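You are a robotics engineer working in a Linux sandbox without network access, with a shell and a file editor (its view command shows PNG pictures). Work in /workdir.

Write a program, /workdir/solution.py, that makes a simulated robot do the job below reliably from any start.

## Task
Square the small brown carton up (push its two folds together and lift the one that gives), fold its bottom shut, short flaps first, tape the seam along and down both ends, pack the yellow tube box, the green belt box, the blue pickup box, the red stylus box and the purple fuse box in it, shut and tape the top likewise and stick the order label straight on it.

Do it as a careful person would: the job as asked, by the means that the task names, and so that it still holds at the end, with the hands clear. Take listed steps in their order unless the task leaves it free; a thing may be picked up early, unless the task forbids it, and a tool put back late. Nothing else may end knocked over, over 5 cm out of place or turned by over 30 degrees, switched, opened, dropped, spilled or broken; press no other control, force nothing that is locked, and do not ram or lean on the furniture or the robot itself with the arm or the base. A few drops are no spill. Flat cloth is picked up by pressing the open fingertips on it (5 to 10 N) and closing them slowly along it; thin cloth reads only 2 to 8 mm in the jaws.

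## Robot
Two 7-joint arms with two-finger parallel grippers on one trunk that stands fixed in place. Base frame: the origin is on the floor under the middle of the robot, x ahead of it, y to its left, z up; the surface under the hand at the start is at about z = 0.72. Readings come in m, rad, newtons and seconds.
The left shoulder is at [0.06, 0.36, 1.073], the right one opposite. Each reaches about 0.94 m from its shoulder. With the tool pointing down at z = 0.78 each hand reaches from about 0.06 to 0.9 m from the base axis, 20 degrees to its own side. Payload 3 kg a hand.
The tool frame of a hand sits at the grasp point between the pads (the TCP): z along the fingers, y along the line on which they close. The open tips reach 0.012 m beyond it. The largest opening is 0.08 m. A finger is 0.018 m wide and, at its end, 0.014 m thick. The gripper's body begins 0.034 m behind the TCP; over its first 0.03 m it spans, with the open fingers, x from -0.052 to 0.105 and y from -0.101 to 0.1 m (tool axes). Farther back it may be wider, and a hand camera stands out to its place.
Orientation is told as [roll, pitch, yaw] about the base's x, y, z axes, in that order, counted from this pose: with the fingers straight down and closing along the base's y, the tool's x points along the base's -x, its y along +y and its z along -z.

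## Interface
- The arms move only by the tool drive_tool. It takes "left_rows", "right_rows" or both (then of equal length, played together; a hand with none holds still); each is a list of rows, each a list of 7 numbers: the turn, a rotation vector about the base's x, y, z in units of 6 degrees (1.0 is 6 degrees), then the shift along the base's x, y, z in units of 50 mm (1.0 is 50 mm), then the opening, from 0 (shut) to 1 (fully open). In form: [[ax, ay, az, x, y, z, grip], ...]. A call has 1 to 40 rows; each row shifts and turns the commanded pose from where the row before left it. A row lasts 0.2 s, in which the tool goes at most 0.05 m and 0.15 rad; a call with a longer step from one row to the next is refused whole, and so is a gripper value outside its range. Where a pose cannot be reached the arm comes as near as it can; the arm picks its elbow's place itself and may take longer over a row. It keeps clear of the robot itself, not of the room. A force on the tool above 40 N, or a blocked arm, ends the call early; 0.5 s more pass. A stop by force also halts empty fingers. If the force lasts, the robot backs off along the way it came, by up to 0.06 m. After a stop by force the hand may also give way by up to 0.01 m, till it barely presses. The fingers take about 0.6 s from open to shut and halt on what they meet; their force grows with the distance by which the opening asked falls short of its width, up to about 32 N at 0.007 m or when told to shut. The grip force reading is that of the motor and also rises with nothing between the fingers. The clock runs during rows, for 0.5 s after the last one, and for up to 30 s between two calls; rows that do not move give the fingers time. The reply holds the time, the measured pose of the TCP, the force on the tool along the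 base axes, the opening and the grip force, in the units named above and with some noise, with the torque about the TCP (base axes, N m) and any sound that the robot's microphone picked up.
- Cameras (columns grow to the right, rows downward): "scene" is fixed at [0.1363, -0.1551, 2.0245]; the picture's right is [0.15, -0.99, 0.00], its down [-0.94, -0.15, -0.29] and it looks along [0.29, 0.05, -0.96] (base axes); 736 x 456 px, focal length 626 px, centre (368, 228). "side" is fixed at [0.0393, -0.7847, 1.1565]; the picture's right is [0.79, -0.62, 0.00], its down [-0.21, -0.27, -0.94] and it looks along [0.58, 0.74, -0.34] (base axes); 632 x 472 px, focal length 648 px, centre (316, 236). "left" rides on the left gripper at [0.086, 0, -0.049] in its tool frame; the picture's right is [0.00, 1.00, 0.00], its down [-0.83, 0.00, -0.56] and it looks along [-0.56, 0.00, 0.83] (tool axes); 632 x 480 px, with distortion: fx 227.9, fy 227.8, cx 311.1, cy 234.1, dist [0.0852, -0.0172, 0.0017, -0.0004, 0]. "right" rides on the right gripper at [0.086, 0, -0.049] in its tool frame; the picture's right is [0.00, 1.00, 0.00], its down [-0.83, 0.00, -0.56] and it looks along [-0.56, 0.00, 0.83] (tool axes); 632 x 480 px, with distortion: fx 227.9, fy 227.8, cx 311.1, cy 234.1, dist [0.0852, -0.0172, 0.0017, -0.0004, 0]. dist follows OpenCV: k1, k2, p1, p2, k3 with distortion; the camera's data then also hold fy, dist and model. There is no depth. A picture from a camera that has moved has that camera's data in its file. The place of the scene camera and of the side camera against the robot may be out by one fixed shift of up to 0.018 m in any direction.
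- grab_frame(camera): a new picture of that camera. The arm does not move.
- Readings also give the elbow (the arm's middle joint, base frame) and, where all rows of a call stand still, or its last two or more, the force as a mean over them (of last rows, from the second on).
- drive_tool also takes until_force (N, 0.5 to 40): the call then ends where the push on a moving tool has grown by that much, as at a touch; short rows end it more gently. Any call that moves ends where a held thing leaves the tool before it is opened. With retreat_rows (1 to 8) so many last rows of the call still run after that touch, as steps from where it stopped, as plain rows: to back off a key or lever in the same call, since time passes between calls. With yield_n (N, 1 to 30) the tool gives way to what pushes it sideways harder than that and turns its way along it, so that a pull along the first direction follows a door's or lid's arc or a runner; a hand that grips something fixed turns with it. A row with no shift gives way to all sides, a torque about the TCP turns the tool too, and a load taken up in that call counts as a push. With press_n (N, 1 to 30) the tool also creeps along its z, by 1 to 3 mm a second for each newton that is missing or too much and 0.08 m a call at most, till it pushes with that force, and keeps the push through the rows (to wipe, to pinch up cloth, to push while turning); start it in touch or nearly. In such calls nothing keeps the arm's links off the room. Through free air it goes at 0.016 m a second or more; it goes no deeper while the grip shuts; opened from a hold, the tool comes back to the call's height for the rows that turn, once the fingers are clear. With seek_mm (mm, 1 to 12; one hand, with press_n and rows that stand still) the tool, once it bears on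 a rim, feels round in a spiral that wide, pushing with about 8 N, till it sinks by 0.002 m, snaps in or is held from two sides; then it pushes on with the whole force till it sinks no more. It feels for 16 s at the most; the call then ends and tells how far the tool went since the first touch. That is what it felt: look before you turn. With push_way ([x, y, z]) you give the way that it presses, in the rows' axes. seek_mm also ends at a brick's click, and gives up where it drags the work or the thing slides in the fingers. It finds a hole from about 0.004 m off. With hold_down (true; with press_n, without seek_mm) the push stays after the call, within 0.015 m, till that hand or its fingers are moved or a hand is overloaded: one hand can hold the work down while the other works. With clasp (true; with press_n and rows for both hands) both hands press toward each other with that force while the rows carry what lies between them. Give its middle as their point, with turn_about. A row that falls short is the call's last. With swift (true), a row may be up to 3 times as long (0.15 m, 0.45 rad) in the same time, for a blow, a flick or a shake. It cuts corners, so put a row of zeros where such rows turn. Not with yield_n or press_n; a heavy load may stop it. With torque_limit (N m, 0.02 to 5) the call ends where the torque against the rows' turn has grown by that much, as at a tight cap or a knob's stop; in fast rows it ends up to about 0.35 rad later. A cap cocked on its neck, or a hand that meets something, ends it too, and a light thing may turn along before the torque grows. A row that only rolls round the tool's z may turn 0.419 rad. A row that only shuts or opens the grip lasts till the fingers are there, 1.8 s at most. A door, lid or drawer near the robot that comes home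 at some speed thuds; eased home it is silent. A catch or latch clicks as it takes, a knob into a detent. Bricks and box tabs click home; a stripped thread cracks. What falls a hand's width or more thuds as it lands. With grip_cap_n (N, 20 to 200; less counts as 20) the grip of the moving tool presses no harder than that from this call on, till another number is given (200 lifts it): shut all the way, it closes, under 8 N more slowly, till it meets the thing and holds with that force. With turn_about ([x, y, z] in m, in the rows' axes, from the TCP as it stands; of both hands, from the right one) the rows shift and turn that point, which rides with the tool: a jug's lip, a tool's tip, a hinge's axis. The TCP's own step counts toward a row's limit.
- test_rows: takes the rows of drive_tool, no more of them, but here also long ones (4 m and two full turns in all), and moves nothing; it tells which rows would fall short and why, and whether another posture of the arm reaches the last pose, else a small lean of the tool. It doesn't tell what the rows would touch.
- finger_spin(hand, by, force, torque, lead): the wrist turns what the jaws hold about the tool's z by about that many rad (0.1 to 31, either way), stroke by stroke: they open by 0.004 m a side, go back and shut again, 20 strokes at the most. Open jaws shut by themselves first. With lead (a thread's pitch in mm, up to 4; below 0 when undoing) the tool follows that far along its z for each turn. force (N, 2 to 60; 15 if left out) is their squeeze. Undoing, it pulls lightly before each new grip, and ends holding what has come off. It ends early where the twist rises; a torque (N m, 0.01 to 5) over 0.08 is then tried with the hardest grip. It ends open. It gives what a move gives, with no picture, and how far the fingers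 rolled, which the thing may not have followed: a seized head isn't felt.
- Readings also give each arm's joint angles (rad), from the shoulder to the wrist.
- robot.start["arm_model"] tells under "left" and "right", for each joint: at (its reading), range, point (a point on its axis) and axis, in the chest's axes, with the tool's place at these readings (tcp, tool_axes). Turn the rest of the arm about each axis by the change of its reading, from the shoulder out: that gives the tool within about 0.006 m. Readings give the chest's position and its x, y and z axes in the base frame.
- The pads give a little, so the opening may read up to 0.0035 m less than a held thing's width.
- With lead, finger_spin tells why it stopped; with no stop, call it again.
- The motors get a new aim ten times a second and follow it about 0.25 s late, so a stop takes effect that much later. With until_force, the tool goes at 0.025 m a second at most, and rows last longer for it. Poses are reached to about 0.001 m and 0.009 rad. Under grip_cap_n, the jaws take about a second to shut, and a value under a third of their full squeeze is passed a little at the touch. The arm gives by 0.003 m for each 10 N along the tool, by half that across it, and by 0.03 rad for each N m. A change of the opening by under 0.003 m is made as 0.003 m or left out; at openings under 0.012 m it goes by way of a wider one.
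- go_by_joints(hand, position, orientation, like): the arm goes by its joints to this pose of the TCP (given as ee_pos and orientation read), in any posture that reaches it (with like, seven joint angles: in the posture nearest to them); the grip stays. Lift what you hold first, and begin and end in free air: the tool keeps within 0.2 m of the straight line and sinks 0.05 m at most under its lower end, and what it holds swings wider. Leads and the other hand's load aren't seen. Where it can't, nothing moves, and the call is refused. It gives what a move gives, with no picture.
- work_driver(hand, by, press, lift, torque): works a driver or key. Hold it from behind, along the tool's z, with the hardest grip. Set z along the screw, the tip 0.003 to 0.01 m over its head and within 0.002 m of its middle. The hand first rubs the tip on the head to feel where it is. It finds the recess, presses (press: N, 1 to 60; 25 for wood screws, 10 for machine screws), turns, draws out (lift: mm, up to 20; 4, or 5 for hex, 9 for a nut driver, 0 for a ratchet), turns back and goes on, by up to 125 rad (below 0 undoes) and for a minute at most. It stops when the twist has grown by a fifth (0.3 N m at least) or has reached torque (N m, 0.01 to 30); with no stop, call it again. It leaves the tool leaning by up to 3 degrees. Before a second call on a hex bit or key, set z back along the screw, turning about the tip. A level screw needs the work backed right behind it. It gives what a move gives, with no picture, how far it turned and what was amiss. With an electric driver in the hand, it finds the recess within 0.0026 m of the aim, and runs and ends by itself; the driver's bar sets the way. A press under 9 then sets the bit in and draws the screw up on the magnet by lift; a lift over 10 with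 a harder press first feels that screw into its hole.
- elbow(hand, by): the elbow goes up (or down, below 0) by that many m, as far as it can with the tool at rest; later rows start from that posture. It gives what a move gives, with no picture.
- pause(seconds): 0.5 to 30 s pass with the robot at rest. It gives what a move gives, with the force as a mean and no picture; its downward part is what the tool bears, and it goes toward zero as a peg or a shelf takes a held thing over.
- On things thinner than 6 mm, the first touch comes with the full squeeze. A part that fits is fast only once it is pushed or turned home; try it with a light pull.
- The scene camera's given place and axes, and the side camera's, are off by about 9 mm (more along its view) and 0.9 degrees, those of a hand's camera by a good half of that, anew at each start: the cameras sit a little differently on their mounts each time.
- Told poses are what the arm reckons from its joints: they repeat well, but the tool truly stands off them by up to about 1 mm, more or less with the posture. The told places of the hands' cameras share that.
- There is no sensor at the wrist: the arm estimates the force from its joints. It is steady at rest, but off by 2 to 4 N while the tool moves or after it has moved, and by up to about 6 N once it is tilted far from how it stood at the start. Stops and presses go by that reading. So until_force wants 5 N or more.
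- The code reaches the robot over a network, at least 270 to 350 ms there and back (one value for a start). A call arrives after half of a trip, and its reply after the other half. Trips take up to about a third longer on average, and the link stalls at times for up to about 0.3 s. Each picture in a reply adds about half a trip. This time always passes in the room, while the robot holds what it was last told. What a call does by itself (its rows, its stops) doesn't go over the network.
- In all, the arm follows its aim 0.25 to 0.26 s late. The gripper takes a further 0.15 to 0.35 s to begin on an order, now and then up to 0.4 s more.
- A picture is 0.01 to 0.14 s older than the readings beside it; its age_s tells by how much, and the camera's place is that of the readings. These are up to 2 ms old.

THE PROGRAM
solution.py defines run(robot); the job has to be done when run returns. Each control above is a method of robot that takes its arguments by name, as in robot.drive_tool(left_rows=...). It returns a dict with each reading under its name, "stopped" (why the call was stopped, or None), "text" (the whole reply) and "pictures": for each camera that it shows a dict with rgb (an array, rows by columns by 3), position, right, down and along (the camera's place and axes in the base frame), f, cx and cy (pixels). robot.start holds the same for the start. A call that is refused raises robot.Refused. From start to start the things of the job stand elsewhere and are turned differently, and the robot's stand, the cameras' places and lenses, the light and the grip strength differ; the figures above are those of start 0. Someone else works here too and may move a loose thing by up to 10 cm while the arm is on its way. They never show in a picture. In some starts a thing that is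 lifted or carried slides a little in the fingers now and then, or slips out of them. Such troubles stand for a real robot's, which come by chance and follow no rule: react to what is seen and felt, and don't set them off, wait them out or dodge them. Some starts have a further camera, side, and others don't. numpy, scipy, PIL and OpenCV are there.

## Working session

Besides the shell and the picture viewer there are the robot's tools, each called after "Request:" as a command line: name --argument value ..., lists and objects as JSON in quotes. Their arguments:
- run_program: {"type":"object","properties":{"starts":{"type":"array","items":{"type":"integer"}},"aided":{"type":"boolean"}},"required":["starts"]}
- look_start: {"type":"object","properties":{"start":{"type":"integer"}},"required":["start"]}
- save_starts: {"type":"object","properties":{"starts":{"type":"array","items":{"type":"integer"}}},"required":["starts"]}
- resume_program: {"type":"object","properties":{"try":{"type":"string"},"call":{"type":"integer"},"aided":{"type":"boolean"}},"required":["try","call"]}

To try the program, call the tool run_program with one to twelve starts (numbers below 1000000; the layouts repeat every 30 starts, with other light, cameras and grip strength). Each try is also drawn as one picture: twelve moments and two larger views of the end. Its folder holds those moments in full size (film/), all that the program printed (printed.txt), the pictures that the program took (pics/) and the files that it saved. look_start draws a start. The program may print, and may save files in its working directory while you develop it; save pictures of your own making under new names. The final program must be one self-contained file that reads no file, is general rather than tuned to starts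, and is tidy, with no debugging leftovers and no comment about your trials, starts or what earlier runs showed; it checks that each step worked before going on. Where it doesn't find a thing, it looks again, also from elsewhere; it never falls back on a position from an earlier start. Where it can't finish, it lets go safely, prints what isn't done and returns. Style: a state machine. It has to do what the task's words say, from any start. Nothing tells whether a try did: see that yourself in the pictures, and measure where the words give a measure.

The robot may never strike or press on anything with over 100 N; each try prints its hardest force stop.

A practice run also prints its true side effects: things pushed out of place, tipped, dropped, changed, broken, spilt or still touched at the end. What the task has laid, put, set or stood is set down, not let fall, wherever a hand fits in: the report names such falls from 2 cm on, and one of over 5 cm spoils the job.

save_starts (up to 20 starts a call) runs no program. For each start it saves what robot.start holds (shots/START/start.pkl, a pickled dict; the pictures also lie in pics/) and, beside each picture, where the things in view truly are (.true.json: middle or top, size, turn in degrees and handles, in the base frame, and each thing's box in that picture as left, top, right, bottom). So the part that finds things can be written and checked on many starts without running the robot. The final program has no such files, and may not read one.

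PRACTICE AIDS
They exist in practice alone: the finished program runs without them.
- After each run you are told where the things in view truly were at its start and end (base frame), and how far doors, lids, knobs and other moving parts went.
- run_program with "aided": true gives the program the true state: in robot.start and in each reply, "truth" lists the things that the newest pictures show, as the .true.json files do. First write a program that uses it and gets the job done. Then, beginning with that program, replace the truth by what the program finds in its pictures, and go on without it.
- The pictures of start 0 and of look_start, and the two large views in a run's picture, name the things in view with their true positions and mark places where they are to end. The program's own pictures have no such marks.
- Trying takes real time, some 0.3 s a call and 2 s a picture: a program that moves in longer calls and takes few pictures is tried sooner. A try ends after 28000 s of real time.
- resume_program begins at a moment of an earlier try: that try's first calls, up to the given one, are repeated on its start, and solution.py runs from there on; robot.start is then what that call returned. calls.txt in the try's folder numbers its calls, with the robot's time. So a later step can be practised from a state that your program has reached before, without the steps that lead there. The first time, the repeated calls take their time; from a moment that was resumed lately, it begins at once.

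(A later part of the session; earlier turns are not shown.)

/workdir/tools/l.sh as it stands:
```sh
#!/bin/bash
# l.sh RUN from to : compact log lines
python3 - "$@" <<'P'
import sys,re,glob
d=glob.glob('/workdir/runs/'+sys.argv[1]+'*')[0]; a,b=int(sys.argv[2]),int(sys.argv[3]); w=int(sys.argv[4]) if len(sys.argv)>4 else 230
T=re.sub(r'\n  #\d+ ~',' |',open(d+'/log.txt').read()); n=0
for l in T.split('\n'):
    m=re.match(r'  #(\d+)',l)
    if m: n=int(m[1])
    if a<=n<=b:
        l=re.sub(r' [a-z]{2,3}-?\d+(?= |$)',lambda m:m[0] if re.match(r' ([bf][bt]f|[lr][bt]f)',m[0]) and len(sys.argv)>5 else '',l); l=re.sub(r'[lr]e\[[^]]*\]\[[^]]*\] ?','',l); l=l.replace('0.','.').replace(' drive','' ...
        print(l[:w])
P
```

Request:
resume_program --try "082_start88" --call 23 --aided true

```text
start 88: the program ran to its end; ended at 80 s after 10 calls; force stops 1, the hardest at 40 N; side effects: sc carton right is still touched; sc carton back is still touched; sc carton left is still touched; picture: runs/084_start88/film.png
truly, at the start (base frame, m): small brown carton middle [0.635, -0.032, 0.732], turned -90.0 degrees; yellow tube box middle [0.785, 0.155, 0.747], turned -90.0 degrees; small brown carton inside top [0.598, -0.033, 0.801], turned -90.0 degrees; green belt box middle [0.863, 0.125, 0.736], turned -25.0 degrees; blue pickup box middle [0.507, 0.206, 0.747], turned 81.0 degrees; red stylus box middle [0.8, -0.042, 0.743], turned -170.0 degrees; purple fuse box middle [0.533, 0.119, 0.741], turned -109.0 degrees; order label middle [0.723, -0.358, 0.805], turned -90.0 degrees; small brown carton back bottom flap middle [0.557, -0.167, 0.74], turned to 0.0 degrees (shut 90.0, open 0.0); small brown carton right bottom flap middle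 [0.561, -0.2, 0.734], turned to -0.0 degrees (shut 90.0, open 0.0); small brown carton back wall middle [0.635, -0.167, 0.74], turned to 178.0 degrees (shut 90.0, open 0.0); small brown carton right wall middle [0.635, -0.2, 0.734], turned to 2.0 degrees (shut 90.0, open 0.0); packing job board middle [0.66, -0.15, 0.725], turned -90.0 degrees; small brown carton left wall middle [0.635, 0.0, 0.738], turned to 2.0 degrees (shut 90.0, open 0.0); small brown carton back top flap middle [0.713, -0.167, 0.74], turned to 0.0 degrees (shut 90.0, open 0.0); small brown carton right top flap middle [0.709, -0.2, 0.734], turned to -0.0 degrees (shut 90.0, open 0.0)
truly, at the end (base frame, m): small brown carton middle [0.639, -0.117, 0.732], turned -91.0 degrees; yellow tube box middle [0.785, 0.155, 0.747], turned -90.0 degrees; small brown carton inside top [0.602, -0.117, 0.801], turned -91.0 degrees; green belt box middle [0.863, 0.125, 0.736], turned -25.0 degrees; blue pickup box middle [0.507, 0.206, 0.747], turned 81.0 degrees; red stylus box middle [0.741, 0.31, 0.733], turned -90.0 degrees; purple fuse box middle [0.533, 0.119, 0.741], turned -110.0 degrees; order label middle [0.723, -0.358, 0.805], turned -90.0 degrees; small brown carton left wall middle [0.64, -0.038, 0.798], turned to 70.9 degrees (shut 90.0, open 0.0); small brown carton back wall middle [0.638, -0.161, 0.863], turned to 109.1 degrees (shut 90.0, open 0.0); small brown carton right wall middle [0.637, -0.241, 0.797], turned to 70.9 degrees (shut 90.0, open 0.0); small brown carton back bottom flap middle [0.561, -0.16, 0.863], turned to 0.0 degrees (shut 90.0, open 0.0); small brown carton left bottom flap middle [0.567, -0.036, 0.798], turned to 0.0 degrees (shut 90.0, open 0.0); small brown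 carton right bottom flap middle [0.563, -0.24, 0.797], turned to -0.0 degrees (shut 90.0, open 0.0); small brown carton left top flap middle [0.714, -0.039, 0.798], turned to 0.0 degrees (shut 90.0, open 0.0); small brown carton back top flap middle [0.716, -0.163, 0.863], turned to 0.0 degrees (shut 90.0, open 0.0)
truly, parts that move: small brown carton back bottom flap turns from 90 (shut) to 0 (open) degrees: 0 at the start, 0 to 0 on the way, 0 at the end; small brown carton right bottom flap turns from 90 (shut) to 0 (open) degrees: -0 at the start, -0 to -0 on the way, -0 at the end; small brown carton back wall turns from 90 (shut) to 0 (open) degrees: 178 at the start, 107.9 to 178 on the way, 109.1 at the end; small brown carton right wall turns from 90 (shut) to 0 (open) degrees: 2 at the start, 2 to 72.1 on the way, 70.9 at the end; small brown carton left wall turns from 90 (shut) to 0 (open) degrees: 2 at the start, 2 to 72.1 on the way, 70.9 at the end; small brown carton back top flap turns from 90 (shut) to 0 (open) degrees: 0 at the start, 0 to 0 on the way, 0 at the end; small brown carton right top flap turns from 90 (shut) to 0 (open) degrees: -0 at the start, -0 to -0 on the way, -0 at the end; small brown carton left bottom flap turns from 90 (shut) to 0 (open) degrees: 0 at the start, 0 to 0 on the way, 0 at the end
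stop at square stopped in row 7 (right hand): the force on the tool passed its limit at 40 N (the readings are from after the stop); the commanded pose is now the measured one
```

```bash
cd /workdir; tools/l.sh 084_start88 0 100 250 | sed -E 's/ t[0-9]+//' ; grep '~' runs/084_start88/log.txt | cut -c1-120
```

```text
[0] square t=60 lying .636 -.100 y-.1 s88 [0 0 0 0]
 #26 l[.637,.0804,.7438]F[-1,1,0]w.0 r[.6194,-.2345,.7561]F[0,1,2]w.0801 C[.635,-.032,.732]y-90t0 | G0
 #27 l[.6389,.0639,.7442]F[0,17,-4]w.0 r[.6208,-.2366,.8191]F[0,-17,4]w.0801 C[.64,-.045,.753]y-91t10 | G0
 #28 l[.6404,.0537,.7449]F[1,28,-5]w.0 r[.6218,-.2436,.8406]F[-2,-28,6]w.0801 C[.641,-.055,.761]y-91t14 | G0
 #29 l[.6388,.0272,.7475]F[2,12,-3]w.0 r[.6205,-.2341,.857]F[0,-10,7]w.0801 C[.64,-.086,.736]y-91t3 | G0
 #30 l[.6394,.0085,.7468]F[0,8,-3]w.0 r[.6208,-.2327,.8713]F[1,-6,8]w.0801 C[.64,-.105,.737]y-91t3 | G0
 #31 l[.6389,-.0083,.7469]F[0,10,-2]w.0 r[.621,-.2327,.8792]F[1,-5,5]w.0801 C[.64,-.122,.737]y-91t3 | G0
 #32 l[.6377,-.0029,.7476]F[1,0,-2]w.0 r[.6201,-.2219,.8758]F[0,-3,2]w.0801 stopped in row 7 (right hand): the force on the tool passed its limit at 40 N (the readings are from after the stop); the commanded pose is now the measured one C[.639,-.
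 TROUBLE stopped in row 7 (right hand): the force on the tool passed its limit at 40 N (the readings are from after the stop); the commanded pose is now the measured one
END t=79 grip .4

  #26 ~ le[0.9,-0.6,-0.7][0.1,-0.0,-0.1] re[-0.9,1.7,-1.3][-0.1,-0.2,0.3] G0
  #27 ~ le[2.9,9.0,-2.5][0.7,0.0,0.6] re[0.5,-7.5,-0.3][-1.0,-0.3,-0.4] G0
  #28 ~ le[4.4,16.0,-2.9][1.5,-0.3,1.0] re[1.5,-13.2,2.0][-1.7,-0.3,-0.9] G0
  #29 ~ le[2.8,6.3,-1.0][0.6,-0.2,0.4] re[0.2,-3.1,1.7][-1.0,-0.3,-0.4] G0
  #30 ~ le[3.5,5.6,-1.6][0.6,0.1,0.4] re[0.5,-1.1,2.5][-0.8,-0.2,-0.3] G0
  #31 ~ le[3.0,5.4,-1.5][0.5,0.2,0.4] re[0.7,-0.6,2.2][-0.7,-0.2,-0.1] G0
```

```bash
cd /workdir; ls; wc -l src/*; ls -d runs/* | tail -5; cat build.sh
```

```text
__pycache__
build.sh
cal
dev
k
pics
runs
shots
solution.py
src
src_064
src_069
src_076
src_081
start0
tools
v
  140 src/00_head.py
  207 src/10_arms.py
  126 src/20_things.py
  131 src/25_fit.py
  425 src/30_eyes.py
  127 src/40_grasps.py
  209 src/50_paths.py
  711 src/60_job.py
 2076 total
runs/082_start80
runs/082_start85
runs/082_start88
runs/083_start80
runs/084_start88
#!/bin/bash
# build.sh [dev hook files...] -> solution.py ; prog.py is always the plain program
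cd /workdir; cat src/[0-6]*.py > dev/prog.py; cat dev/prog.py "$@" > solution.py; python3 -m py_compile solution.py
```

```bash
cd /workdir; cat src/60_job.py
```

```text
# ----------------------------------------------------------------------------------------- job

SQUARE_UP, FOLD_BOTTOM, TAPE_BOTTOM, PACK, FOLD_TOP, TAPE_TOP, STOW_GUN, STICK_LABEL = STEPS = (
    "square the carton up", "fold its bottom shut", "tape its bottom", "pack the boxes",
    "fold its top shut", "tape its top", "put the tape gun back", "stick the label on")
TRIES = {"assess": 60, "pack": 18, "clear": 6, "square": 6, "fold_short": 7, "fold_long": 7,
         "pin": 8, "inspect_flaps": 12, "tape": 9, "inspect_tape": 9, "stow_gun": 5}
OTHER_TRIES = 4


class Job:
    """The state machine: each state is a method that returns the name of the next one."""

    def __init__(self, robot):
        self.arms = Arms(robot)
        self.eyes = Eyes(self.arms)
        self.board = self.carton = None
        self.boxes = {}         # where the boxes outside the carton were last seen
        self.packed = []
        self.done = set()
        self.strips = Counter()     # of tape, by the carton's posture
        self.inspected = set()      # the postures in which taping is over
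        self.gun_home = None        # where the tape gun first lay
        self.gun_slide = None       # how far it has slid in the right hand, while that holds it
        self.box_origin = None      # where the left hand took the box that it holds
        self.visits = Counter()

    def run(self, state):
        while state != "finished":
            self.visits[state] += 1
            if self.visits[state] > TRIES.get(state, OTHER_TRIES):
                print(f"Giving up: '{state}' did not succeed.")
                break
            try:
                state = getattr(self, state)()
            except Trouble as trouble:
                print(f"In '{state}': {trouble}")
                self.withdraw()
                state = "assess" if self.carton else "survey"
        missing = [step for step in STEPS if step not in self.done]
        if missing:
            self.withdraw()
            print("Not done: " + "; ".join(missing) + ".")
        else:
            print("The carton is packed, taped and labelled.")

    # Looking

    def survey(self):
        """Find the board, calibrate the hand cameras on it, and find the carton and the boxes."""
        arms, eyes = self.arms, self.eyes
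        elsewhere = vec(0.04, 0, 0.03) * (self.visits["survey"] - 1)
        arms.travel(*(Pose(vec(0.44, y, 1.06) + elsewhere, downward(-X), OPEN) for y in (0.14, -0.32)))
        views = eyes.look(*HANDS)
        board = eyes.find_board(views)
        if board is None:
            raise Trouble("the board is not in sight")
        middle = Carton("lying", *board.point(-0.02, 0.04, 0)[:2], 0, 88)
        arms.travel(lookout(middle, 1), lookout(middle, -1))
        views += eyes.look(*HANDS)
        arms.travel(Pose(board.point(-0.06, 0.25, 0.24), downward(-X), OPEN),
                    Pose(board.point(-0.09, -0.19, 0.25), downward(-X), OPEN))
        views += eyes.look(*HANDS)
        views, self.board, self.carton = eyes.calibrate(views, board)
        for name in ITEMS:
            self.boxes[name] = eyes.find_box(views, name, self.board)
        return self.next_step()

    def assess(self):
        """Look at the carton from both sides and choose what to do with it."""
        for distance, up in ((0.15, 0.0), (0.22, 0.06), (0.14, 0.14)):
            self.arms.travel(*(lookout(self.carton, side, distance) + Z * up for side in (1, -1)))
            carton = self.eyes.find_carton(self.eyes.look(*HANDS), self.carton, self.board)
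            if carton:
                self.carton = carton
                return self.next_step()
        raise Trouble("the carton is not in sight")

    def see_carton(self, views, flaps_known=False):
        """Measure the carton again in the middle of a step."""
        carton = self.eyes.find_carton(views, self.carton, self.board, flaps_known)
        if carton is None or carton.posture != self.carton.posture:
            raise Trouble("the carton does not stand as it should")
        self.carton = carton

    def next_step(self):
        carton = self.carton
        short, long = carton.flaps[:2], carton.flaps[2:]
        if carton.posture == "lying":
            if any(box is None or self.in_the_way(box) for box in self.boxes.values()):
                return "clear"
            if abs(carton.skew) > 14:
                return "square"
            self.done.add(SQUARE_UP)
            return "stand"
        if carton.posture == "on end":
            return "set_upright"
        upright = carton.posture == "upright"
        if min(long) > FOLDED:
            self.done.add(FOLD_TOP if upright else FOLD_BOTTOM)
            if carton.posture not in self.inspected:
                return "inspect_tape"
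            if STOW_GUN not in self.done and self.visits["stow_gun"] < (5 if upright else 2):
                return "stow_gun"
            return "label" if upright else "tip_over"
        if upright and len(self.packed) < len(ITEMS):
            return "spread" if max(long) > -60 else "pack"
        if min(long) > 40:
            return "pin"
        return "fold_short" if min(short) < 50 else "fold_long"

    def withdraw(self):
        """Set down what the hands hold, let go and take both hands up."""
        raising = (functools.partial(self.raise_hand, hand) for hand in HANDS)
        for attempt in (self.return_gun, self.return_box, self.lower_loads, *raising):
            try:
                attempt()
            except Trouble as trouble:
                print(f"While withdrawing: {trouble}")
        self.gun_slide = self.box_origin = None
        self.arms.settle(*HANDS)

    def lower_loads(self):
        for hand in filter(self.arms.holds, HANDS):
            low = self.arms.aim[hand].at_height(BOARD_TOP + 0.02)
            self.arms.move(**{hand: [low.but(speed=GENTLE)]}, until_force=6)

    def raise_hand(self, hand):
        pose = self.arms.aim[hand].but(opening=min(OPEN, self.arms.width(hand) + 0.01))
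        clear = pose + Z * 0.05 if pose.R[2, 2] < -0.85 else pose.back(0.05)
        rising = [clear.but(speed=SLOW), clear.at_height(1.06)] if pose.p[2] < 1.0 else []
        self.arms.move(**{hand: [pose.but(wait=0.2)] + rising}, grip_cap_n=FULL_GRIP)

    # Erecting

    def workplace(self, posture):
        """The carton at the place on the board where both arms get at it best."""
        x, y = self.board.p[:2]
        if posture == "upright":        # a low carton has to be farther from the leaflet
            ahead = np.interp(x, [0.46, 0.51], [-0.062, -0.055])
            best = np.interp(x, [0.46, 0.51, 0.66], [-0.01, 0.03, -0.04])
        else:
            ahead = np.interp(x, [0.46, 0.51, 0.61], [-0.015, -0.022, -0.055])
            best = np.interp(x, [0.51, 0.66], [0.03, -0.04])
        left = np.clip(best - y, 0.02, 0.08)
        x, y, _ = self.board.point(ahead, left, 0)
        return Carton(posture, x, y, np.interp(x, [0.405, 0.44, 0.555, 0.605], [124, 121, 99, 89]))

    def square(self):
        left, right = squaring_paths(self.carton)
        self.arms.move(left[:3], right[:3])
        self.arms.move(left[3:], right[3:])
        shift = self.carton.left * WIDTH * (0.245 - sincos(self.carton.skew)[0] / 2)
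        self.carton = replace(self.carton, x=self.carton.x + shift[0], y=self.carton.y + shift[1],
                              skew=5.0)
        return "assess"

    def pinch(self, path):
        """Follow a path with the left hand and shut it on a flap."""
        self.arms.move(path + [path[-1].but(opening=SHUT, wait=0.4)])
        if not 0.0015 < self.arms.width("left") < 0.006:
            raise Trouble("the flap is not between the fingers")

    def stand(self):
        """Take the lying carton by its upper bottom flap and stand it on its head."""
        carton, goal = self.carton, self.workplace("inverted")
        goal.yaw += 4       # folding the short flaps turns it back
        start, R = carton.middle, carton.R
        s, c = sincos(carton.skew)
        grasp = Pose(start + R @ vec(WIDTH / 2 * c + CARD / 2, -WIDTH / 2 * s, HEIGHT / 2 + 0.048),
                     frame(-R[:, 2], R[:, 1]), 0.048)
        over = Pose(grasp.p + vec(-0.07, 0, 0.1), rot(R[:, 1], 45) @ grasp.R, 0.048)
        self.arms.move([Pose(over.p + vec(0.05, 0.1, 0.06), downward(-X), 0.048)],
                       [lookout(goal, -1, 0.3)])
        self.arms.unwind("left", over + Z * 0.03, ELBOW_AHEAD)
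        self.pinch([grasp.back(0.05), grasp.but(speed=0.08)])

        def held(pitch, share, z, **how):
            Q = rot(Z, (goal.yaw - carton.yaw) * share) @ rot(R[:, 1], pitch)
            place = start + (goal.middle - start) * min(1, pitch / 90)
            return carried(grasp, start, vec(place[0], place[1], z), Q, **how)

        low = goal.middle[2]
        down = held(90, 1, low, speed=GENTLE)
        self.arms.move([held(0, 0, start[2] + 0.04, speed=SLOW), held(20, 0.05, 0.88),
                        held(45, 0.15, 0.89), held(70, 0.3, 0.88), held(90, 0.45, 0.868),
                        held(90, 1, 0.865), held(90, 1, low + 0.012, speed=SLOW), down,
                        down.but(opening=0.032, wait=0.2), (down + Z * 0.07).but(speed=0.15)])
        self.carton = replace(goal, skew=carton.skew)
        return "assess"

    def tip_over(self):
        """Tilt the taped carton away, pinch the flap that rises, and lay the carton on its end."""
        arms, carton, tilt = self.arms, self.carton, 27
        left, near = carton.left, carton.near
        foot = vec(carton.x, carton.y, BOARD_TOP)
        edge, Q = foot - near * 0.099, rot(left, tilt)

        def pressing(angle, press, **how):
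            point = edge + rot(left, angle) @ (near * 0.028 - left * 0.01 + Z * (0.157 - press))
            return tip(point, downward(-near), 0.048, x=-FINGER_EDGE, **how)

        grasp = Pose(edge + Q @ near * 0.196 + left * LONG_HINGE - near * 0.028 - Z * 0.011,
                     frame(-near, Z), 0.032)
        over = Pose(grasp.p + near * 0.06 + Z * 0.15, rot(left, 45) @ grasp.R, 0.032)
        arms.move([Pose(over.p + Z * 0.07 + left * 0.05, downward(azimuth(carton.yaw - 45))), over,
                   grasp.back(0.08) + Z * 0.03, grasp.back(0.08)],
                  [None, pressing(0, -0.12) - left * 0.1, pressing(0, -0.06)])
        arms.move(right=[pressing(0, -0.012, speed=0.08, wait=0.2)])
        arms.settle("right")
        arms.move(right=[pressing(0, 0.004, speed=GENTLE, wait=0.2)])
        arms.move(right=[pressing(angle, 0.004, speed=0.06) for angle in (3, 6, 10, 15, 20, 24, tilt)])
        self.pinch([grasp.back(0.04).but(speed=0.15), grasp.but(speed=0.06)])
        goal = self.workplace("on end")
        start = edge + Q @ (foot + Z * 0.0785 - edge)
        end = goal.middle

        def held(angle, place, **how):
            share = (angle - tilt) / (90 - tilt)
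            R = rot(Z, wrap(goal.yaw - carton.yaw) * share) @ rot(left, angle - tilt)
            return carried(grasp, start, place, R, **how)

        down = held(90, end, speed=GENTLE)
        arms.move([None, None, held(tilt, start + Z * 0.02), held(60, end + Z * 0.055),
                   held(90, end + Z * 0.03), held(90, end + Z * 0.012), down,
                   down.but(opening=0.032, wait=0.2), down.back(0.06).but(speed=0.15)],
                  [pressing(tilt, 0) + Z * 0.05 - left * 0.02, lookout(carton, -1, 0.3)])
        x, y, _ = end - goal.near * 0.0335
        self.carton = replace(goal, x=x, y=y, skew=-carton.skew)
        return "set_upright"

    def set_upright(self):
        """Pinch a top flap of the carton that lies on its end and stand it on its bottom."""
        carton, goal = self.carton, self.workplace("upright")
        left, near = carton.left, carton.near
        start, end = carton.middle + near * 0.0335, goal.middle + Z * 0.0335
        grasp = Pose(start + near * 0.063 + left * LONG_HINGE + Z * 0.019,
                     rot(left, 10) @ frame(-near, Z), 0.048)

        def held(angle, place, **how):
            R = rot(Z, wrap(goal.yaw - carton.yaw) * angle / 90) @ rot(left, angle)
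            return carried(grasp, start, place, R, **how)

        self.pinch([carried(grasp.back(0.065), start, start + Z * 0.06, rot(left, 20),
                            opening=0.048), grasp.back(0.055), grasp.but(speed=0.08)])
        down = held(90, end, speed=GENTLE)
        self.arms.move([held(0, start + Z * 0.04), held(45, (start + end) / 2 + Z * 0.063),
                        held(90, end + Z * 0.055), held(90, end + Z * 0.012), down,
                        down.but(opening=0.024, wait=0.2), down.back(0.1).but(speed=0.15)])
        self.carton = replace(goal, skew=carton.skew)
        return "assess"

    # Flaps

    def fold_short(self):
        carton = self.carton
        peak, hold = (106, 3.0) if carton.posture == "upright" else (120, 1.0)
        side = 1 if carton.y > -0.1 or carton.x < 0.54 else -1
        worker, other = HANDS[::side]
        self.arms.move(**{other: [lookout(carton, -side, 0.28)]})
        for end, angle in ((-1, carton.flaps[1]), (1, carton.flaps[0])):
            if angle < 50:
                self.arms.move(**{worker: short_flap_path(carton, side, end, peak, hold)})
        self.carton = replace(carton, flaps=(62, 62) + carton.flaps[2:])
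        return "assess"

    def fold_long(self):
        """Fold the long flaps over the short ones, one hand always holding down what is shut."""
        arms, carton = self.arms, self.carton
        left, upright = carton.left, carton.posture == "upright"
        if upright:
            rising = sweeping_path(carton, -1, 58, lambda angle: np.interp(
                angle, [-70, -20, 30], [0.05, 0, -0.048]))
            shutting = [long_flap_push(carton, -1, angle, -0.048, 0.052) for angle in (72, 86)]
            shutting.append(long_flap_push(carton, -1, 90, -0.048, 0.052, -0.004, GENTLE))
            pinning = [seam_pin(carton, -25, 0.06) + left * 0.02, seam_pin(carton, -25, 0.04),
                       seam_pin(carton, -25, 0.004, speed=SLOW)]
            pinning += [seam_pin(carton, angle, speed=SLOW) for angle in (0, 20, 40, 60, 75, 87)]
            pinning.append(seam_pin(carton, 90, -0.007, speed=GENTLE))
        else:
            rising = dragging_path(carton, -1, 60)
            shutting = [long_flap_drag(carton, -1, angle) for angle in (75, 88)]
            pinning = dragging_path(carton, 1, 90) + [long_flap_drag(carton, 1, 90, 0.0065, GENTLE)]
        hold = tip(carton.point(0.029, 0, 0.001 - SHORT_DROP), downward(left, 12), OPEN,
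                   x=FINGER_EDGE, speed=0.08)
        arms.move([(hold + Z * 0.1).but(speed=FAST), (hold + Z * 0.04).but(speed=0.15), hold], rising)
        arms.move([(hold + Z * 0.04 + left * 0.005).but(speed=FAST),
                   (hold + Z * 0.1 + left * 0.05).but(speed=FAST)], [None, None] + shutting)
        if upright:     # the left flap lies too far out for the pin to get behind it
            arms.move(sweeping_path(carton, 1, 60, lambda angle: -0.03)
< truncated lines 291-417 >
...how)

        for leeway in (0.003, 0.003, 0.01, 0.01):
            self.take_gun()
            arms.move(right=[at(-0.135, 0.04, 97, speed=FAST, wait=0.2)])
            slide = self.eyes.find_gun_slide()
            if slide is not None and slide[0] < leeway and abs(slide[2]) < 2 * leeway:
                self.gun_slide = slide
                arms.hold_down(15)
                arms.move(right=[at(-0.127, -0.03, 97, speed=0.12), at(-0.12, -0.064, 97, speed=SLOW),
                                 at(0.008 - END_WALL, -0.064, 97, speed=0.03),
                                 at(0.026 - END_WALL, -0.006, 97, speed=0.06), at(-0.105, 0.018, 97)])
                if "rip" in arms.heard:
                    break
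            self.return_gun()
        else:
            raise Trouble("the tape does not catch")
        arms.move(right=[at(-0.088, 0.018, 88), at(-0.085, 0.009, 87, speed=GENTLE),
                         at(-0.05, 0.009, 86)])
        pin = arms.aim["left"].but(opening=OPEN)
        arms.move([pin + Z * 0.05])
        arms.settle("left")
        arms.move([pin + Z * 0.07 + carton.left * 0.14, side_pin(carton, 0.05) + carton.left * 0.04,
                   None, side_pin(carton, 0.01, speed=SLOW), side_pin(carton, -0.005, speed=GENTLE)],
                  [None, None, at(0.04, 0.0085, 85, speed=SLOW)])
        arms.hold_down(24)
        arms.move(right=[at(0.097, 0.008, 82), at(0.112, 0.009, 72), at(0.124, 0.006, 52, speed=SLOW),
                         at(0.122, -0.003, 30, speed=SLOW, wait=0.2)])
        grip = arms.reading["right_grasp_force"]
        speed = np.interp(grip, [24, TAPING_GRIP], [0.14, 0.07])
        for slope in (*range(round(np.interp(grip, [22, TAPING_GRIP], [18, 30])), 29, 3), 30):
            stroke = [at(0.122, -0.003, slope), at(END_WALL - 0.006, -0.004, slope, speed=0.03),
                      at(END_WALL - 0.012 - slope * 0.0004, -0.052, slope, speed=speed, wait=0.2)]
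            if slope == 30 or arms.reaches("right", stroke):
                break
        arms.move(right=stroke + [at(0.112, -0.048, 40), at(0.122, -0.05, 55)],
                  grip_cap_n=TAPING_GRIP)
        self.strips[carton.posture] += 1
        arms.move(right=[at(0.16, -0.035, 55, speed=0.15), at(0.16, 0.1, 80, speed=0.15)],
                  grip_cap_n=FULL_GRIP)
        arms.move([side_pin(carton, 0.06) + carton.left * 0.03], [None, self.gun_beside()])
        arms.travel(lookout(carton, 1, 0.2))
        self.return_gun()
        return "inspect_tape"

    def inspect_tape(self):
        """Look at the seam and at both ends."""
        carton = self.carton
        poses = []
        for side in (1, -1):
            way = unit(carton.left * 0.6 - carton.near) * side
            poses.append(Pose(carton.point(0, 0, 0.14) + way * 0.15, downward(way), OPEN))
        self.arms.travel(*poses)
        views = self.eyes.look(*HANDS)
        self.see_carton(views)
        self.arms.travel(lookout(carton, 1), lookout(carton, -1))
        if min(self.carton.flaps[2:]) > FOLDED:
            if self.eyes.taped(views, replace(self.carton, flaps=ALL_SHUT)):
                self.done.add(TAPE_TOP if carton.posture == "upright" else TAPE_BOTTOM)
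            elif self.strips[carton.posture] < 3:
                print("The tape is not complete; laying another strip.")
                return "pin"
            self.inspected.add(carton.posture)
        return self.next_step()

    # Boxes

    def obstacles(self, but, carton=None):
        others = [box for name, box in self.boxes.items() if box and name != but]
        return furniture(self.board) + (carton or self.carton).panels() + others

    def in_the_way(self, box):
        """Whether a box lies where the carton or the hands around it have to go."""
        edge = max(0.235, self.workplace("upright").y - self.board.p[1] + 0.15)
        return ((box.corners() - self.board.p) @ self.board.R[:, 1]).min() < edge

    def search_box(self, name):
        """Look over the board, from one place after another, till a box is found."""
        for x, y in ((-0.06, 0.28), (0.05, 0.4), (-0.16, 0.4), (0.0, 0.1), (-0.12, -0.05)):
            self.arms.travel(Pose(self.board.point(x, y, 0.3), downward(-X), OPEN))
            box = self.eyes.find_box(self.eyes.look("left"), name, self.board)
            if box:
                self.boxes[name] = box
                return box
        raise Trouble(f"the {name} is not in sight")

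    def hover(self, name, grips):
        """Go above a box with the best of some grips that the arm can take, and look at it again.

        Returns that grip, or None if there is none.
        """
        for _ in range(3):
            box = self.boxes[name] or self.search_box(name)
            for grip in ranked(grips(box), box, self.obstacles(name))[:12]:
                pose = grip.pose(box)
                above = pose.back(0.09)
                path = [above.at_height(max(above.p[2], 0.95)), above]
                if self.arms.reaches("left", path + [pose]):
                    break
            else:
                return None
            self.arms.move(path)
            self.arms.settle("left")
            seen = self.eyes.find_box(self.eyes.look("left"), name, self.board, box)
            self.boxes[name] = seen
            if (seen and np.abs(seen.corners() - box.corners()).max() < 0.012
                    and clearance(grip.pose(seen), self.obstacles(name)) > 0):
                return grip
            self.arms.move(path[:1])
        raise Trouble(f"the {name} is not where it was seen")

    def pick(self, name, grip):
        """Take the box under the left hand and lift it."""
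        arms, box = self.arms, self.boxes[name]
        pose = grip.pose(box)
        arms.move([pose.back(0.03)])
        self.boxes[name] = None
        if arms.move([pose.but(speed=GENTLE)], until_force=8):
            raise Trouble(f"the fingers met something at the {name}")
        arms.move([pose.but(opening=SHUT, wait=0.4)], grip_cap_n=LIGHT_GRIP)
        if abs(arms.width("left") - grip.width(box)) > 0.006:
            raise Trouble(f"the {name} is not between the fingers")
        self.box_origin = Pose(pose.p, pose.R)
        arms.move([(self.box_origin + Z * 0.03).but(speed=SLOW), self.box_origin.at_height(0.93)])

    def put(self, pose):
        """Set the box in the left hand down, and rise from it."""
        arms = self.arms
        arms.move([(pose + Z * 0.02).but(speed=0.15)])
        arms.move([pose.but(speed=GENTLE)], until_force=7)
        self.box_origin = None
        free = arms.aim["left"].but(opening=arms.width("left") + 0.01)
        arms.move([free.but(wait=0.2), free.back(0.03).but(speed=SLOW),
                   free.back(0.03).at_height(0.96)], grip_cap_n=FULL_GRIP)

    def return_box(self):
        """Set the box in the left hand down where it was taken, if there is one."""
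        if self.box_origin and self.arms.holds("left"):
            self.arms.move([self.arms.aim["left"].at_height(0.94), self.box_origin.at_height(0.94)])
            self.put(self.box_origin)

    def parking(self, name, box, grip):
        """Free places beside the work for a held box, as it would lie there, the best first."""
        later = replace(self.workplace("upright"), flaps=(0, 0, -80, -80))
        obstacles = self.obstacles(name) + later.panels()
        level, item = replace(grip, roll=0.0, yaw=0.0), ITEMS[name]
        places = []
        for x, y, yaw in itertools.product((-0.1, -0.04, 0.02, 0.08), (0.31, 0.46), (0, -90, 180)):
            floor = self.board.point(x, y, 0 if y < BOARD_SIZE[1] / 2 else TABLE_TOP - BOARD_TOP)
            spot = resting(floor, rot(Z, yaw - 90 * grip.quarter_turns + 180) @ turn(grip.lean),
                           box.size)
            gap = min(block.distance(spot.p) for block in obstacles[2:]) - max(box.size) / 2
            if gap < 0.025 or self.in_the_way(spot):
                continue
            cost = effort(level.pose(spot), obstacles)
            later_grips = packing_grips(spot, item) if item.lies_flat(box) else [level]
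            if cost is not None and ranked(later_grips, spot, obstacles):
                places.append((cost + np.linalg.norm(spot.p - box.p), spot))
        return [(spot, level.pose(spot)) for _, spot in sorted(places, key=FIRST)]

    def shift_box(self, name, grip=None):
        """Move a box to a place where it is out of the way and easy to take."""
        grip = grip or self.hover(name, moving_grips)
        if grip is None:
            raise Trouble(f"there is no way to take the {name}")
        taking = grip.pose(self.boxes[name])
        for spot, pose in self.parking(name, self.boxes[name], grip):
            if self.arms.reaches("left", [taking, taking.at_height(0.93), pose.at_height(0.93), pose]):
                break
        else:
            raise Trouble(f"there is no free place for the {name}")
        self.pick(name, grip)
        pose = (pose + Z * 0.001).but(opening=None)
        self.arms.move([pose.at_height(0.93)])
        self.put(pose)
        self.boxes[name] = None if any(grip.lean) else spot

    def clear(self):
        """Move the boxes out of the space that the work needs."""
        self.arms.move(right=[lookout(self.carton, -1, 0.3).but(R=downward(-X))])
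        for name in ITEMS:
            if self.in_the_way(self.boxes[name] or self.search_box(name)):
                self.shift_box(name)
        return "assess"

    def pack(self):
        """Put the next box in its place in the carton."""
        arms = self.arms
        name = next(name for name in ITEMS if name not in self.packed)
        item = ITEMS[name]
        if np.linalg.norm(arms.aim["right"].p - lookout(self.carton, -1, 0.25).p) > 0.03:
            arms.move(right=[lookout(self.carton, -1, 0.25)])
        if self.boxes[name] is None and self.lies_inside(name):     # it slipped into the carton
            return self.count_packed(name)
        grip = self.hover(name, lambda box: (
            packing_grips if item.lies_flat(box) else turning_grips)(box, item))
        if grip is None or any(grip.lean):
            self.shift_box(name, grip)
            return "pack"

        def place(carton):
            reach = packing_reach(item)
            z = BOARD_TOP + 2 * CARD + item.base + item.size[2] + 0.001 - grip.depth + FINGER_TIP
            pose = Pose(carton.point(item.left, reach), downward(carton.near * -np.sign(reach)))
            return pose.at_height(max(z, carton.rim - 0.031))

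        self.pick(name, grip)
        arms.move([place(self.carton).at_height(0.94)])
        arms.settle("left")
        self.see_carton(self.eyes.look(*HANDS), flaps_known=True)
        self.put(place(self.carton))
        arms.settle("left")
        if not (self.eyes.shows_inside(self.eyes.look("left"), self.carton, name)
                or self.lies_inside(name)):
            raise Trouble(f"the {name} is not in the carton")
        return self.count_packed(name)

    def lies_inside(self, name):
        """Look into the carton for a box, from the near end and from the side."""
        for way in (self.carton.near, self.carton.left):
            self.arms.travel(Pose(self.carton.point(0, 0, 0.16) - way * 0.05, downward(way), OPEN))
            if self.eyes.shows_inside(self.eyes.look("left"), self.carton, name):
                return True
        return False

    def count_packed(self, name):
        self.packed.append(name)
        if len(self.packed) < len(ITEMS):
            return "pack"
        self.done.add(PACK)
        return "assess"

    # Label

    def label(self):
        """Lay the label beside the seam with the right hand and press it on with the left."""
        arms, carton = self.arms, self.carton
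        left, near = carton.left, carton.near
        for x, z, camera_side in ((-0.02, 0.24, -Y), (0.03, 0.2, -X)):
            arms.travel(right=Pose(self.board.point(x, -0.208, z), downward(camera_side), OPEN))
            label = self.eyes.find_label(self.eyes.look("right"), self.board)
            if label:
                break
        else:
            raise Trouble("the label is not in sight")
        R = label.R @ rot(Y, 50) @ frame(X, -Y)
        grasp = tip(label.point(-0.033, 0, 0.001), R, 0.032)
        shut = grasp.but(opening=SHUT, speed=0.01)
        arms.move(right=[grasp.back(0.06) + Z * 0.05, grasp.back(0.03).but(speed=SLOW),
                         grasp.but(speed=0.05, wait=0.2)])
        arms.move(right=[(shut + vec(x, 0, z)).but(wait=0.4) for x, z in (   # glue lets go slowly
            (0, 0), (0.005, 0.01), (0.0055, 0.013), (0.006, 0.016), (0.007, 0.019), (0.008, 0.026))])
        middle, (s, c) = carton.point(0.036, 0, 0.002), sincos(50)
        R = frame(-near * c - Z * s, -left)

        def laying(angle, up=0.0, **how):
            sine, cosine = sincos(angle)
            return tip(middle - near * 0.045 + 0.06 * (near * cosine + Z * sine)
                       + 0.019 * (near * c + Z * s) + Z * up, R, **how)

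        way = unit(left - near)
        pin = tip(middle - near * 0.028, downward(way, 35), SHUT, x=FINGER_EDGE)
        arms.move([None, None, pin + way * 0.12 + Z * 0.12, pin + way * 0.07 + Z * 0.07],
                  [(shut + vec(0.01, 0, 0.035)).but(speed=0.06),
                   (shut + vec(-0.05, 0, 0.12)).but(speed=0.15), laying(55, 0.05), laying(55, 0.008)])
        laid = laying(2, speed=0.06, wait=0.2)
        arms.move([None] * 5 + [(pin + way * 0.005 + Z * 0.012).but(speed=SLOW),
                                (pin - Z * 0.004).but(speed=GENTLE, wait=0.2)],
                  [laying(angle, speed=0.06) for angle in (55, 40, 25, 12)] + [laid])
        free = laid.but(opening=0.01, speed=0.02, wait=0.4)
        arms.move(right=[free] + [free + near * d + Z * 0.002 for d in (0.006, 0.012, 0.025)]
                  + [(free + near * 0.04 + Z * 0.02).but(speed=0.06, wait=0),
                     (free + near * 0.04 + Z * 0.15 - left * 0.2).but(speed=FAST, wait=0)])
        path = [pin + Z * 0.025]
        for along in (0.0, 0.03):
            press = tip(middle + near * along, downward(left), SHUT)
            path += [press + Z * 0.02, (press + Z * 0.008).but(speed=SLOW),
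                     (press - Z * 0.003).but(speed=0.012, wait=0.4),
                     (press + Z * 0.02).but(speed=SLOW)]
        arms.move(path + [path[-1] + Z * 0.08])
        return "inspect_label"

    def inspect_label(self):
        for distance, up in ((0.15, 0.0), (0.13, 0.05), (0.2, 0.0)):
            self.arms.travel(*(lookout(self.carton, side, distance) + Z * up for side in (1, -1)))
            views = self.eyes.look(*HANDS)
            self.see_carton(views)
            if self.eyes.labelled(views, self.carton):
                self.done.add(STICK_LABEL)
                return "finished"
        raise Trouble("the label is not straight on the carton")


def run(robot):
    Job(robot).run("survey")
```

```bash
cd /workdir; sed -n 288,420p src/60_job.py
```

```text
                   (hold + Z * 0.1 + left * 0.05).but(speed=FAST)], [None, None] + shutting)
        if upright:     # the left flap lies too far out for the pin to get behind it
            arms.move(sweeping_path(carton, 1, 60, lambda angle: -0.03)
                      + [long_flap_push(carton, 1, 30, -0.03, gap=0.02, speed=FAST)])
            arms.travel(Pose(carton.point(0.14, 0.04, 0.14), downward(azimuth(carton.yaw + 45), 5)),
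                        elbow_swing=math.pi)
        arms.move(pinning)
        lifted = (shutting[-1] + Z * 0.03 - left * 0.01).but(speed=SLOW)
        arms.move(right=[lifted, (lifted + Z * 0.09 - left * 0.12).but(speed=FAST)])
        self.carton = replace(carton, flaps=ALL_SHUT)
        return "inspect_flaps"

    def pin(self):
        """Hold the long flaps down again, a finger on each, after they were let go."""
        carton = self.carton
        self.arms.move(right=[lookout(carton, -1, 0.3)])
        self.arms.move([straddling(carton, 44, 0.08), straddling(carton, 44, 0.01, speed=SLOW)]
                       + [straddling(carton, angle, speed=0.03) for angle in (44, 55, 65, 75, 85)]
                       + [straddling(carton, 90, -0.007, speed=GENTLE)])
        self.carton = replace(carton, flaps=ALL_SHUT)
        return "inspect_flaps"

    def inspect_flaps(self):
        """See from two places that the left hand holds both long flaps shut."""
        views = []
        for distance in (0.2, 0.3):
            self.arms.move(right=[lookout(self.carton, -1, distance)])
            self.arms.settle("right")
            views += self.eyes.look("right")
        self.see_carton(views)
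        if min(self.carton.flaps[2:]) < FOLDED:
            raise Trouble("the long flaps are not shut")
        self.done.add(FOLD_TOP if self.carton.posture == "upright" else FOLD_BOTTOM)
        return "tape"

    def spread(self):
        carton = self.carton
        self.arms.move(spreading_path(carton, 1), spreading_path(carton, -1))
        self.carton = replace(carton, flaps=carton.flaps[:2] + (-85, -85))
        return "assess"

    # Tape

    def search_gun(self):
        """Look for the gun, from one place after another."""
        for x, y, z in ((-0.03, -0.3, 0.22), (-0.1, -0.22, 0.27), (0.02, -0.22, 0.27),
                        (-0.1, -0.4, 0.27)):
            self.arms.travel(right=Pose(self.board.point(x, y, z), downward(-X), OPEN))
            gun = self.eyes.find_gun(self.eyes.look("right"), self.board)
            if gun:
                self.gun_home = self.gun_home or gun
                return gun
        raise Trouble("the tape gun is not in sight")

    def drag_gun(self, gun):
        """Slide the gun back to its place with the fingertips on its hub."""
        start, end = (tip(place.point(*HUB), place.R @ downward(-X), 0.04)
                      for place in (gun, self.gun_home))
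        self.arms.move(right=[self.arms.aim["right"] + Z * 0.03, start + Z * 0.07, start + Z * 0.01,
                              (start - Z * 0.004).but(speed=GENTLE),
                              (end - Z * 0.004).but(speed=0.04), end + Z * 0.1])

    def take_gun(self):
        """Grip the handle with a finger against the roll, which braces the gun in the hand."""
        arms = self.arms
        self.done.discard(STOW_GUN)
        for _ in range(3):
            gun = self.search_gun()
            behind = gun_grasp(gun) + gun.R[:, 0] * 0.008
            arms.move(right=[behind + Z * 0.1, behind + Z * 0.057])
            if not arms.move(right=[behind.but(speed=GENTLE)], until_force=8):
                break
            self.drag_gun(gun)
        else:
            raise Trouble("there is no room for the fingers at the gun's handle")
        grasp = gun_grasp(gun) - gun.R[:, 0] * 0.001
        arms.move(right=[grasp.but(speed=GENTLE), grasp.but(opening=SHUT, wait=0.4)])
        if abs(arms.width("right") - 0.022) > 0.004:
            raise Trouble("the gun's handle is not between the fingers")
        self.gun_slide = np.zeros(3)
        lifting = gun_lifting(gun)
        arms.move(right=lifting + [lifting[-1].at_height(1.0) + X * 0.02, self.gun_beside()])

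    def gun_beside(self):
        pose = gun_pose(self.carton, 0, 0, 0.05, 90, FAST) - self.carton.left * 0.22
        return pose.at_height(max(1.0, pose.p[2]))

    def return_gun(self):
        """Lay the gun back in its place, if the right hand has it."""
        arms = self.arms
        if self.gun_slide is None or not arms.holds("right"):
            return
        home = replace(self.gun_home, p=self.gun_home.point(self.gun_slide[0], 0, 0.001))
        now, beside = arms.aim["right"], self.gun_beside()
        steep, *lowering = gun_lifting(home)[::-1]
        down = gun_grasp(home)
        path = [steep.at_height(1.0).but(speed=FAST) + X * 0.02]
        if (now.p - beside.p) @ self.carton.left > 0.05:
            path = [now.at_height(beside.p[2] + 0.03).but(speed=SLOW), beside] + path
        try:
            arms.move(right=path)
        except OutOfReach:
            arms.unwind("right", path[-1])
        arms.move(right=[steep + Z * 0.012, steep.but(speed=GENTLE), *lowering,
                         down.but(opening=SHUT, speed=GENTLE, wait=0.2), down, down + Z * 0.2])
        self.gun_slide = None
        arms.travel(right=Pose(home.p + vec(-0.04, 0.04, 0.28), downward(-X)))

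    def stow_gun(self):
        """Make sure that the gun lies in its place."""
        gun, home = self.search_gun(), self.gun_home
        off = np.linalg.norm(gun.p - home.p)
        if off < 0.02 and np.linalg.norm(rotvec(gun.R @ home.R.T)) < 0.2:
            self.done.add(STOW_GUN)
        else:
            self.take_gun()
            self.return_gun()
        return self.next_step()

    def tape(self):
        """Run the gun up the far end, along the seam and down the near end, and cut the tape.

        On the near end the roller's push pries the jaws apart, so the grip sets how hard it can
        be: hard enough to lay tape, but not to shove the carton. A weak grip gets better leverage
        from a flatter handle, and a strong one is eased.
        """
        arms, carton = self.arms, self.carton

        def at(*place, **how):
            return gun_pose(carton, self.gun_slide, *place, **how)

        for leeway in (0.003, 0.003, 0.01, 0.01):
            self.take_gun()
```

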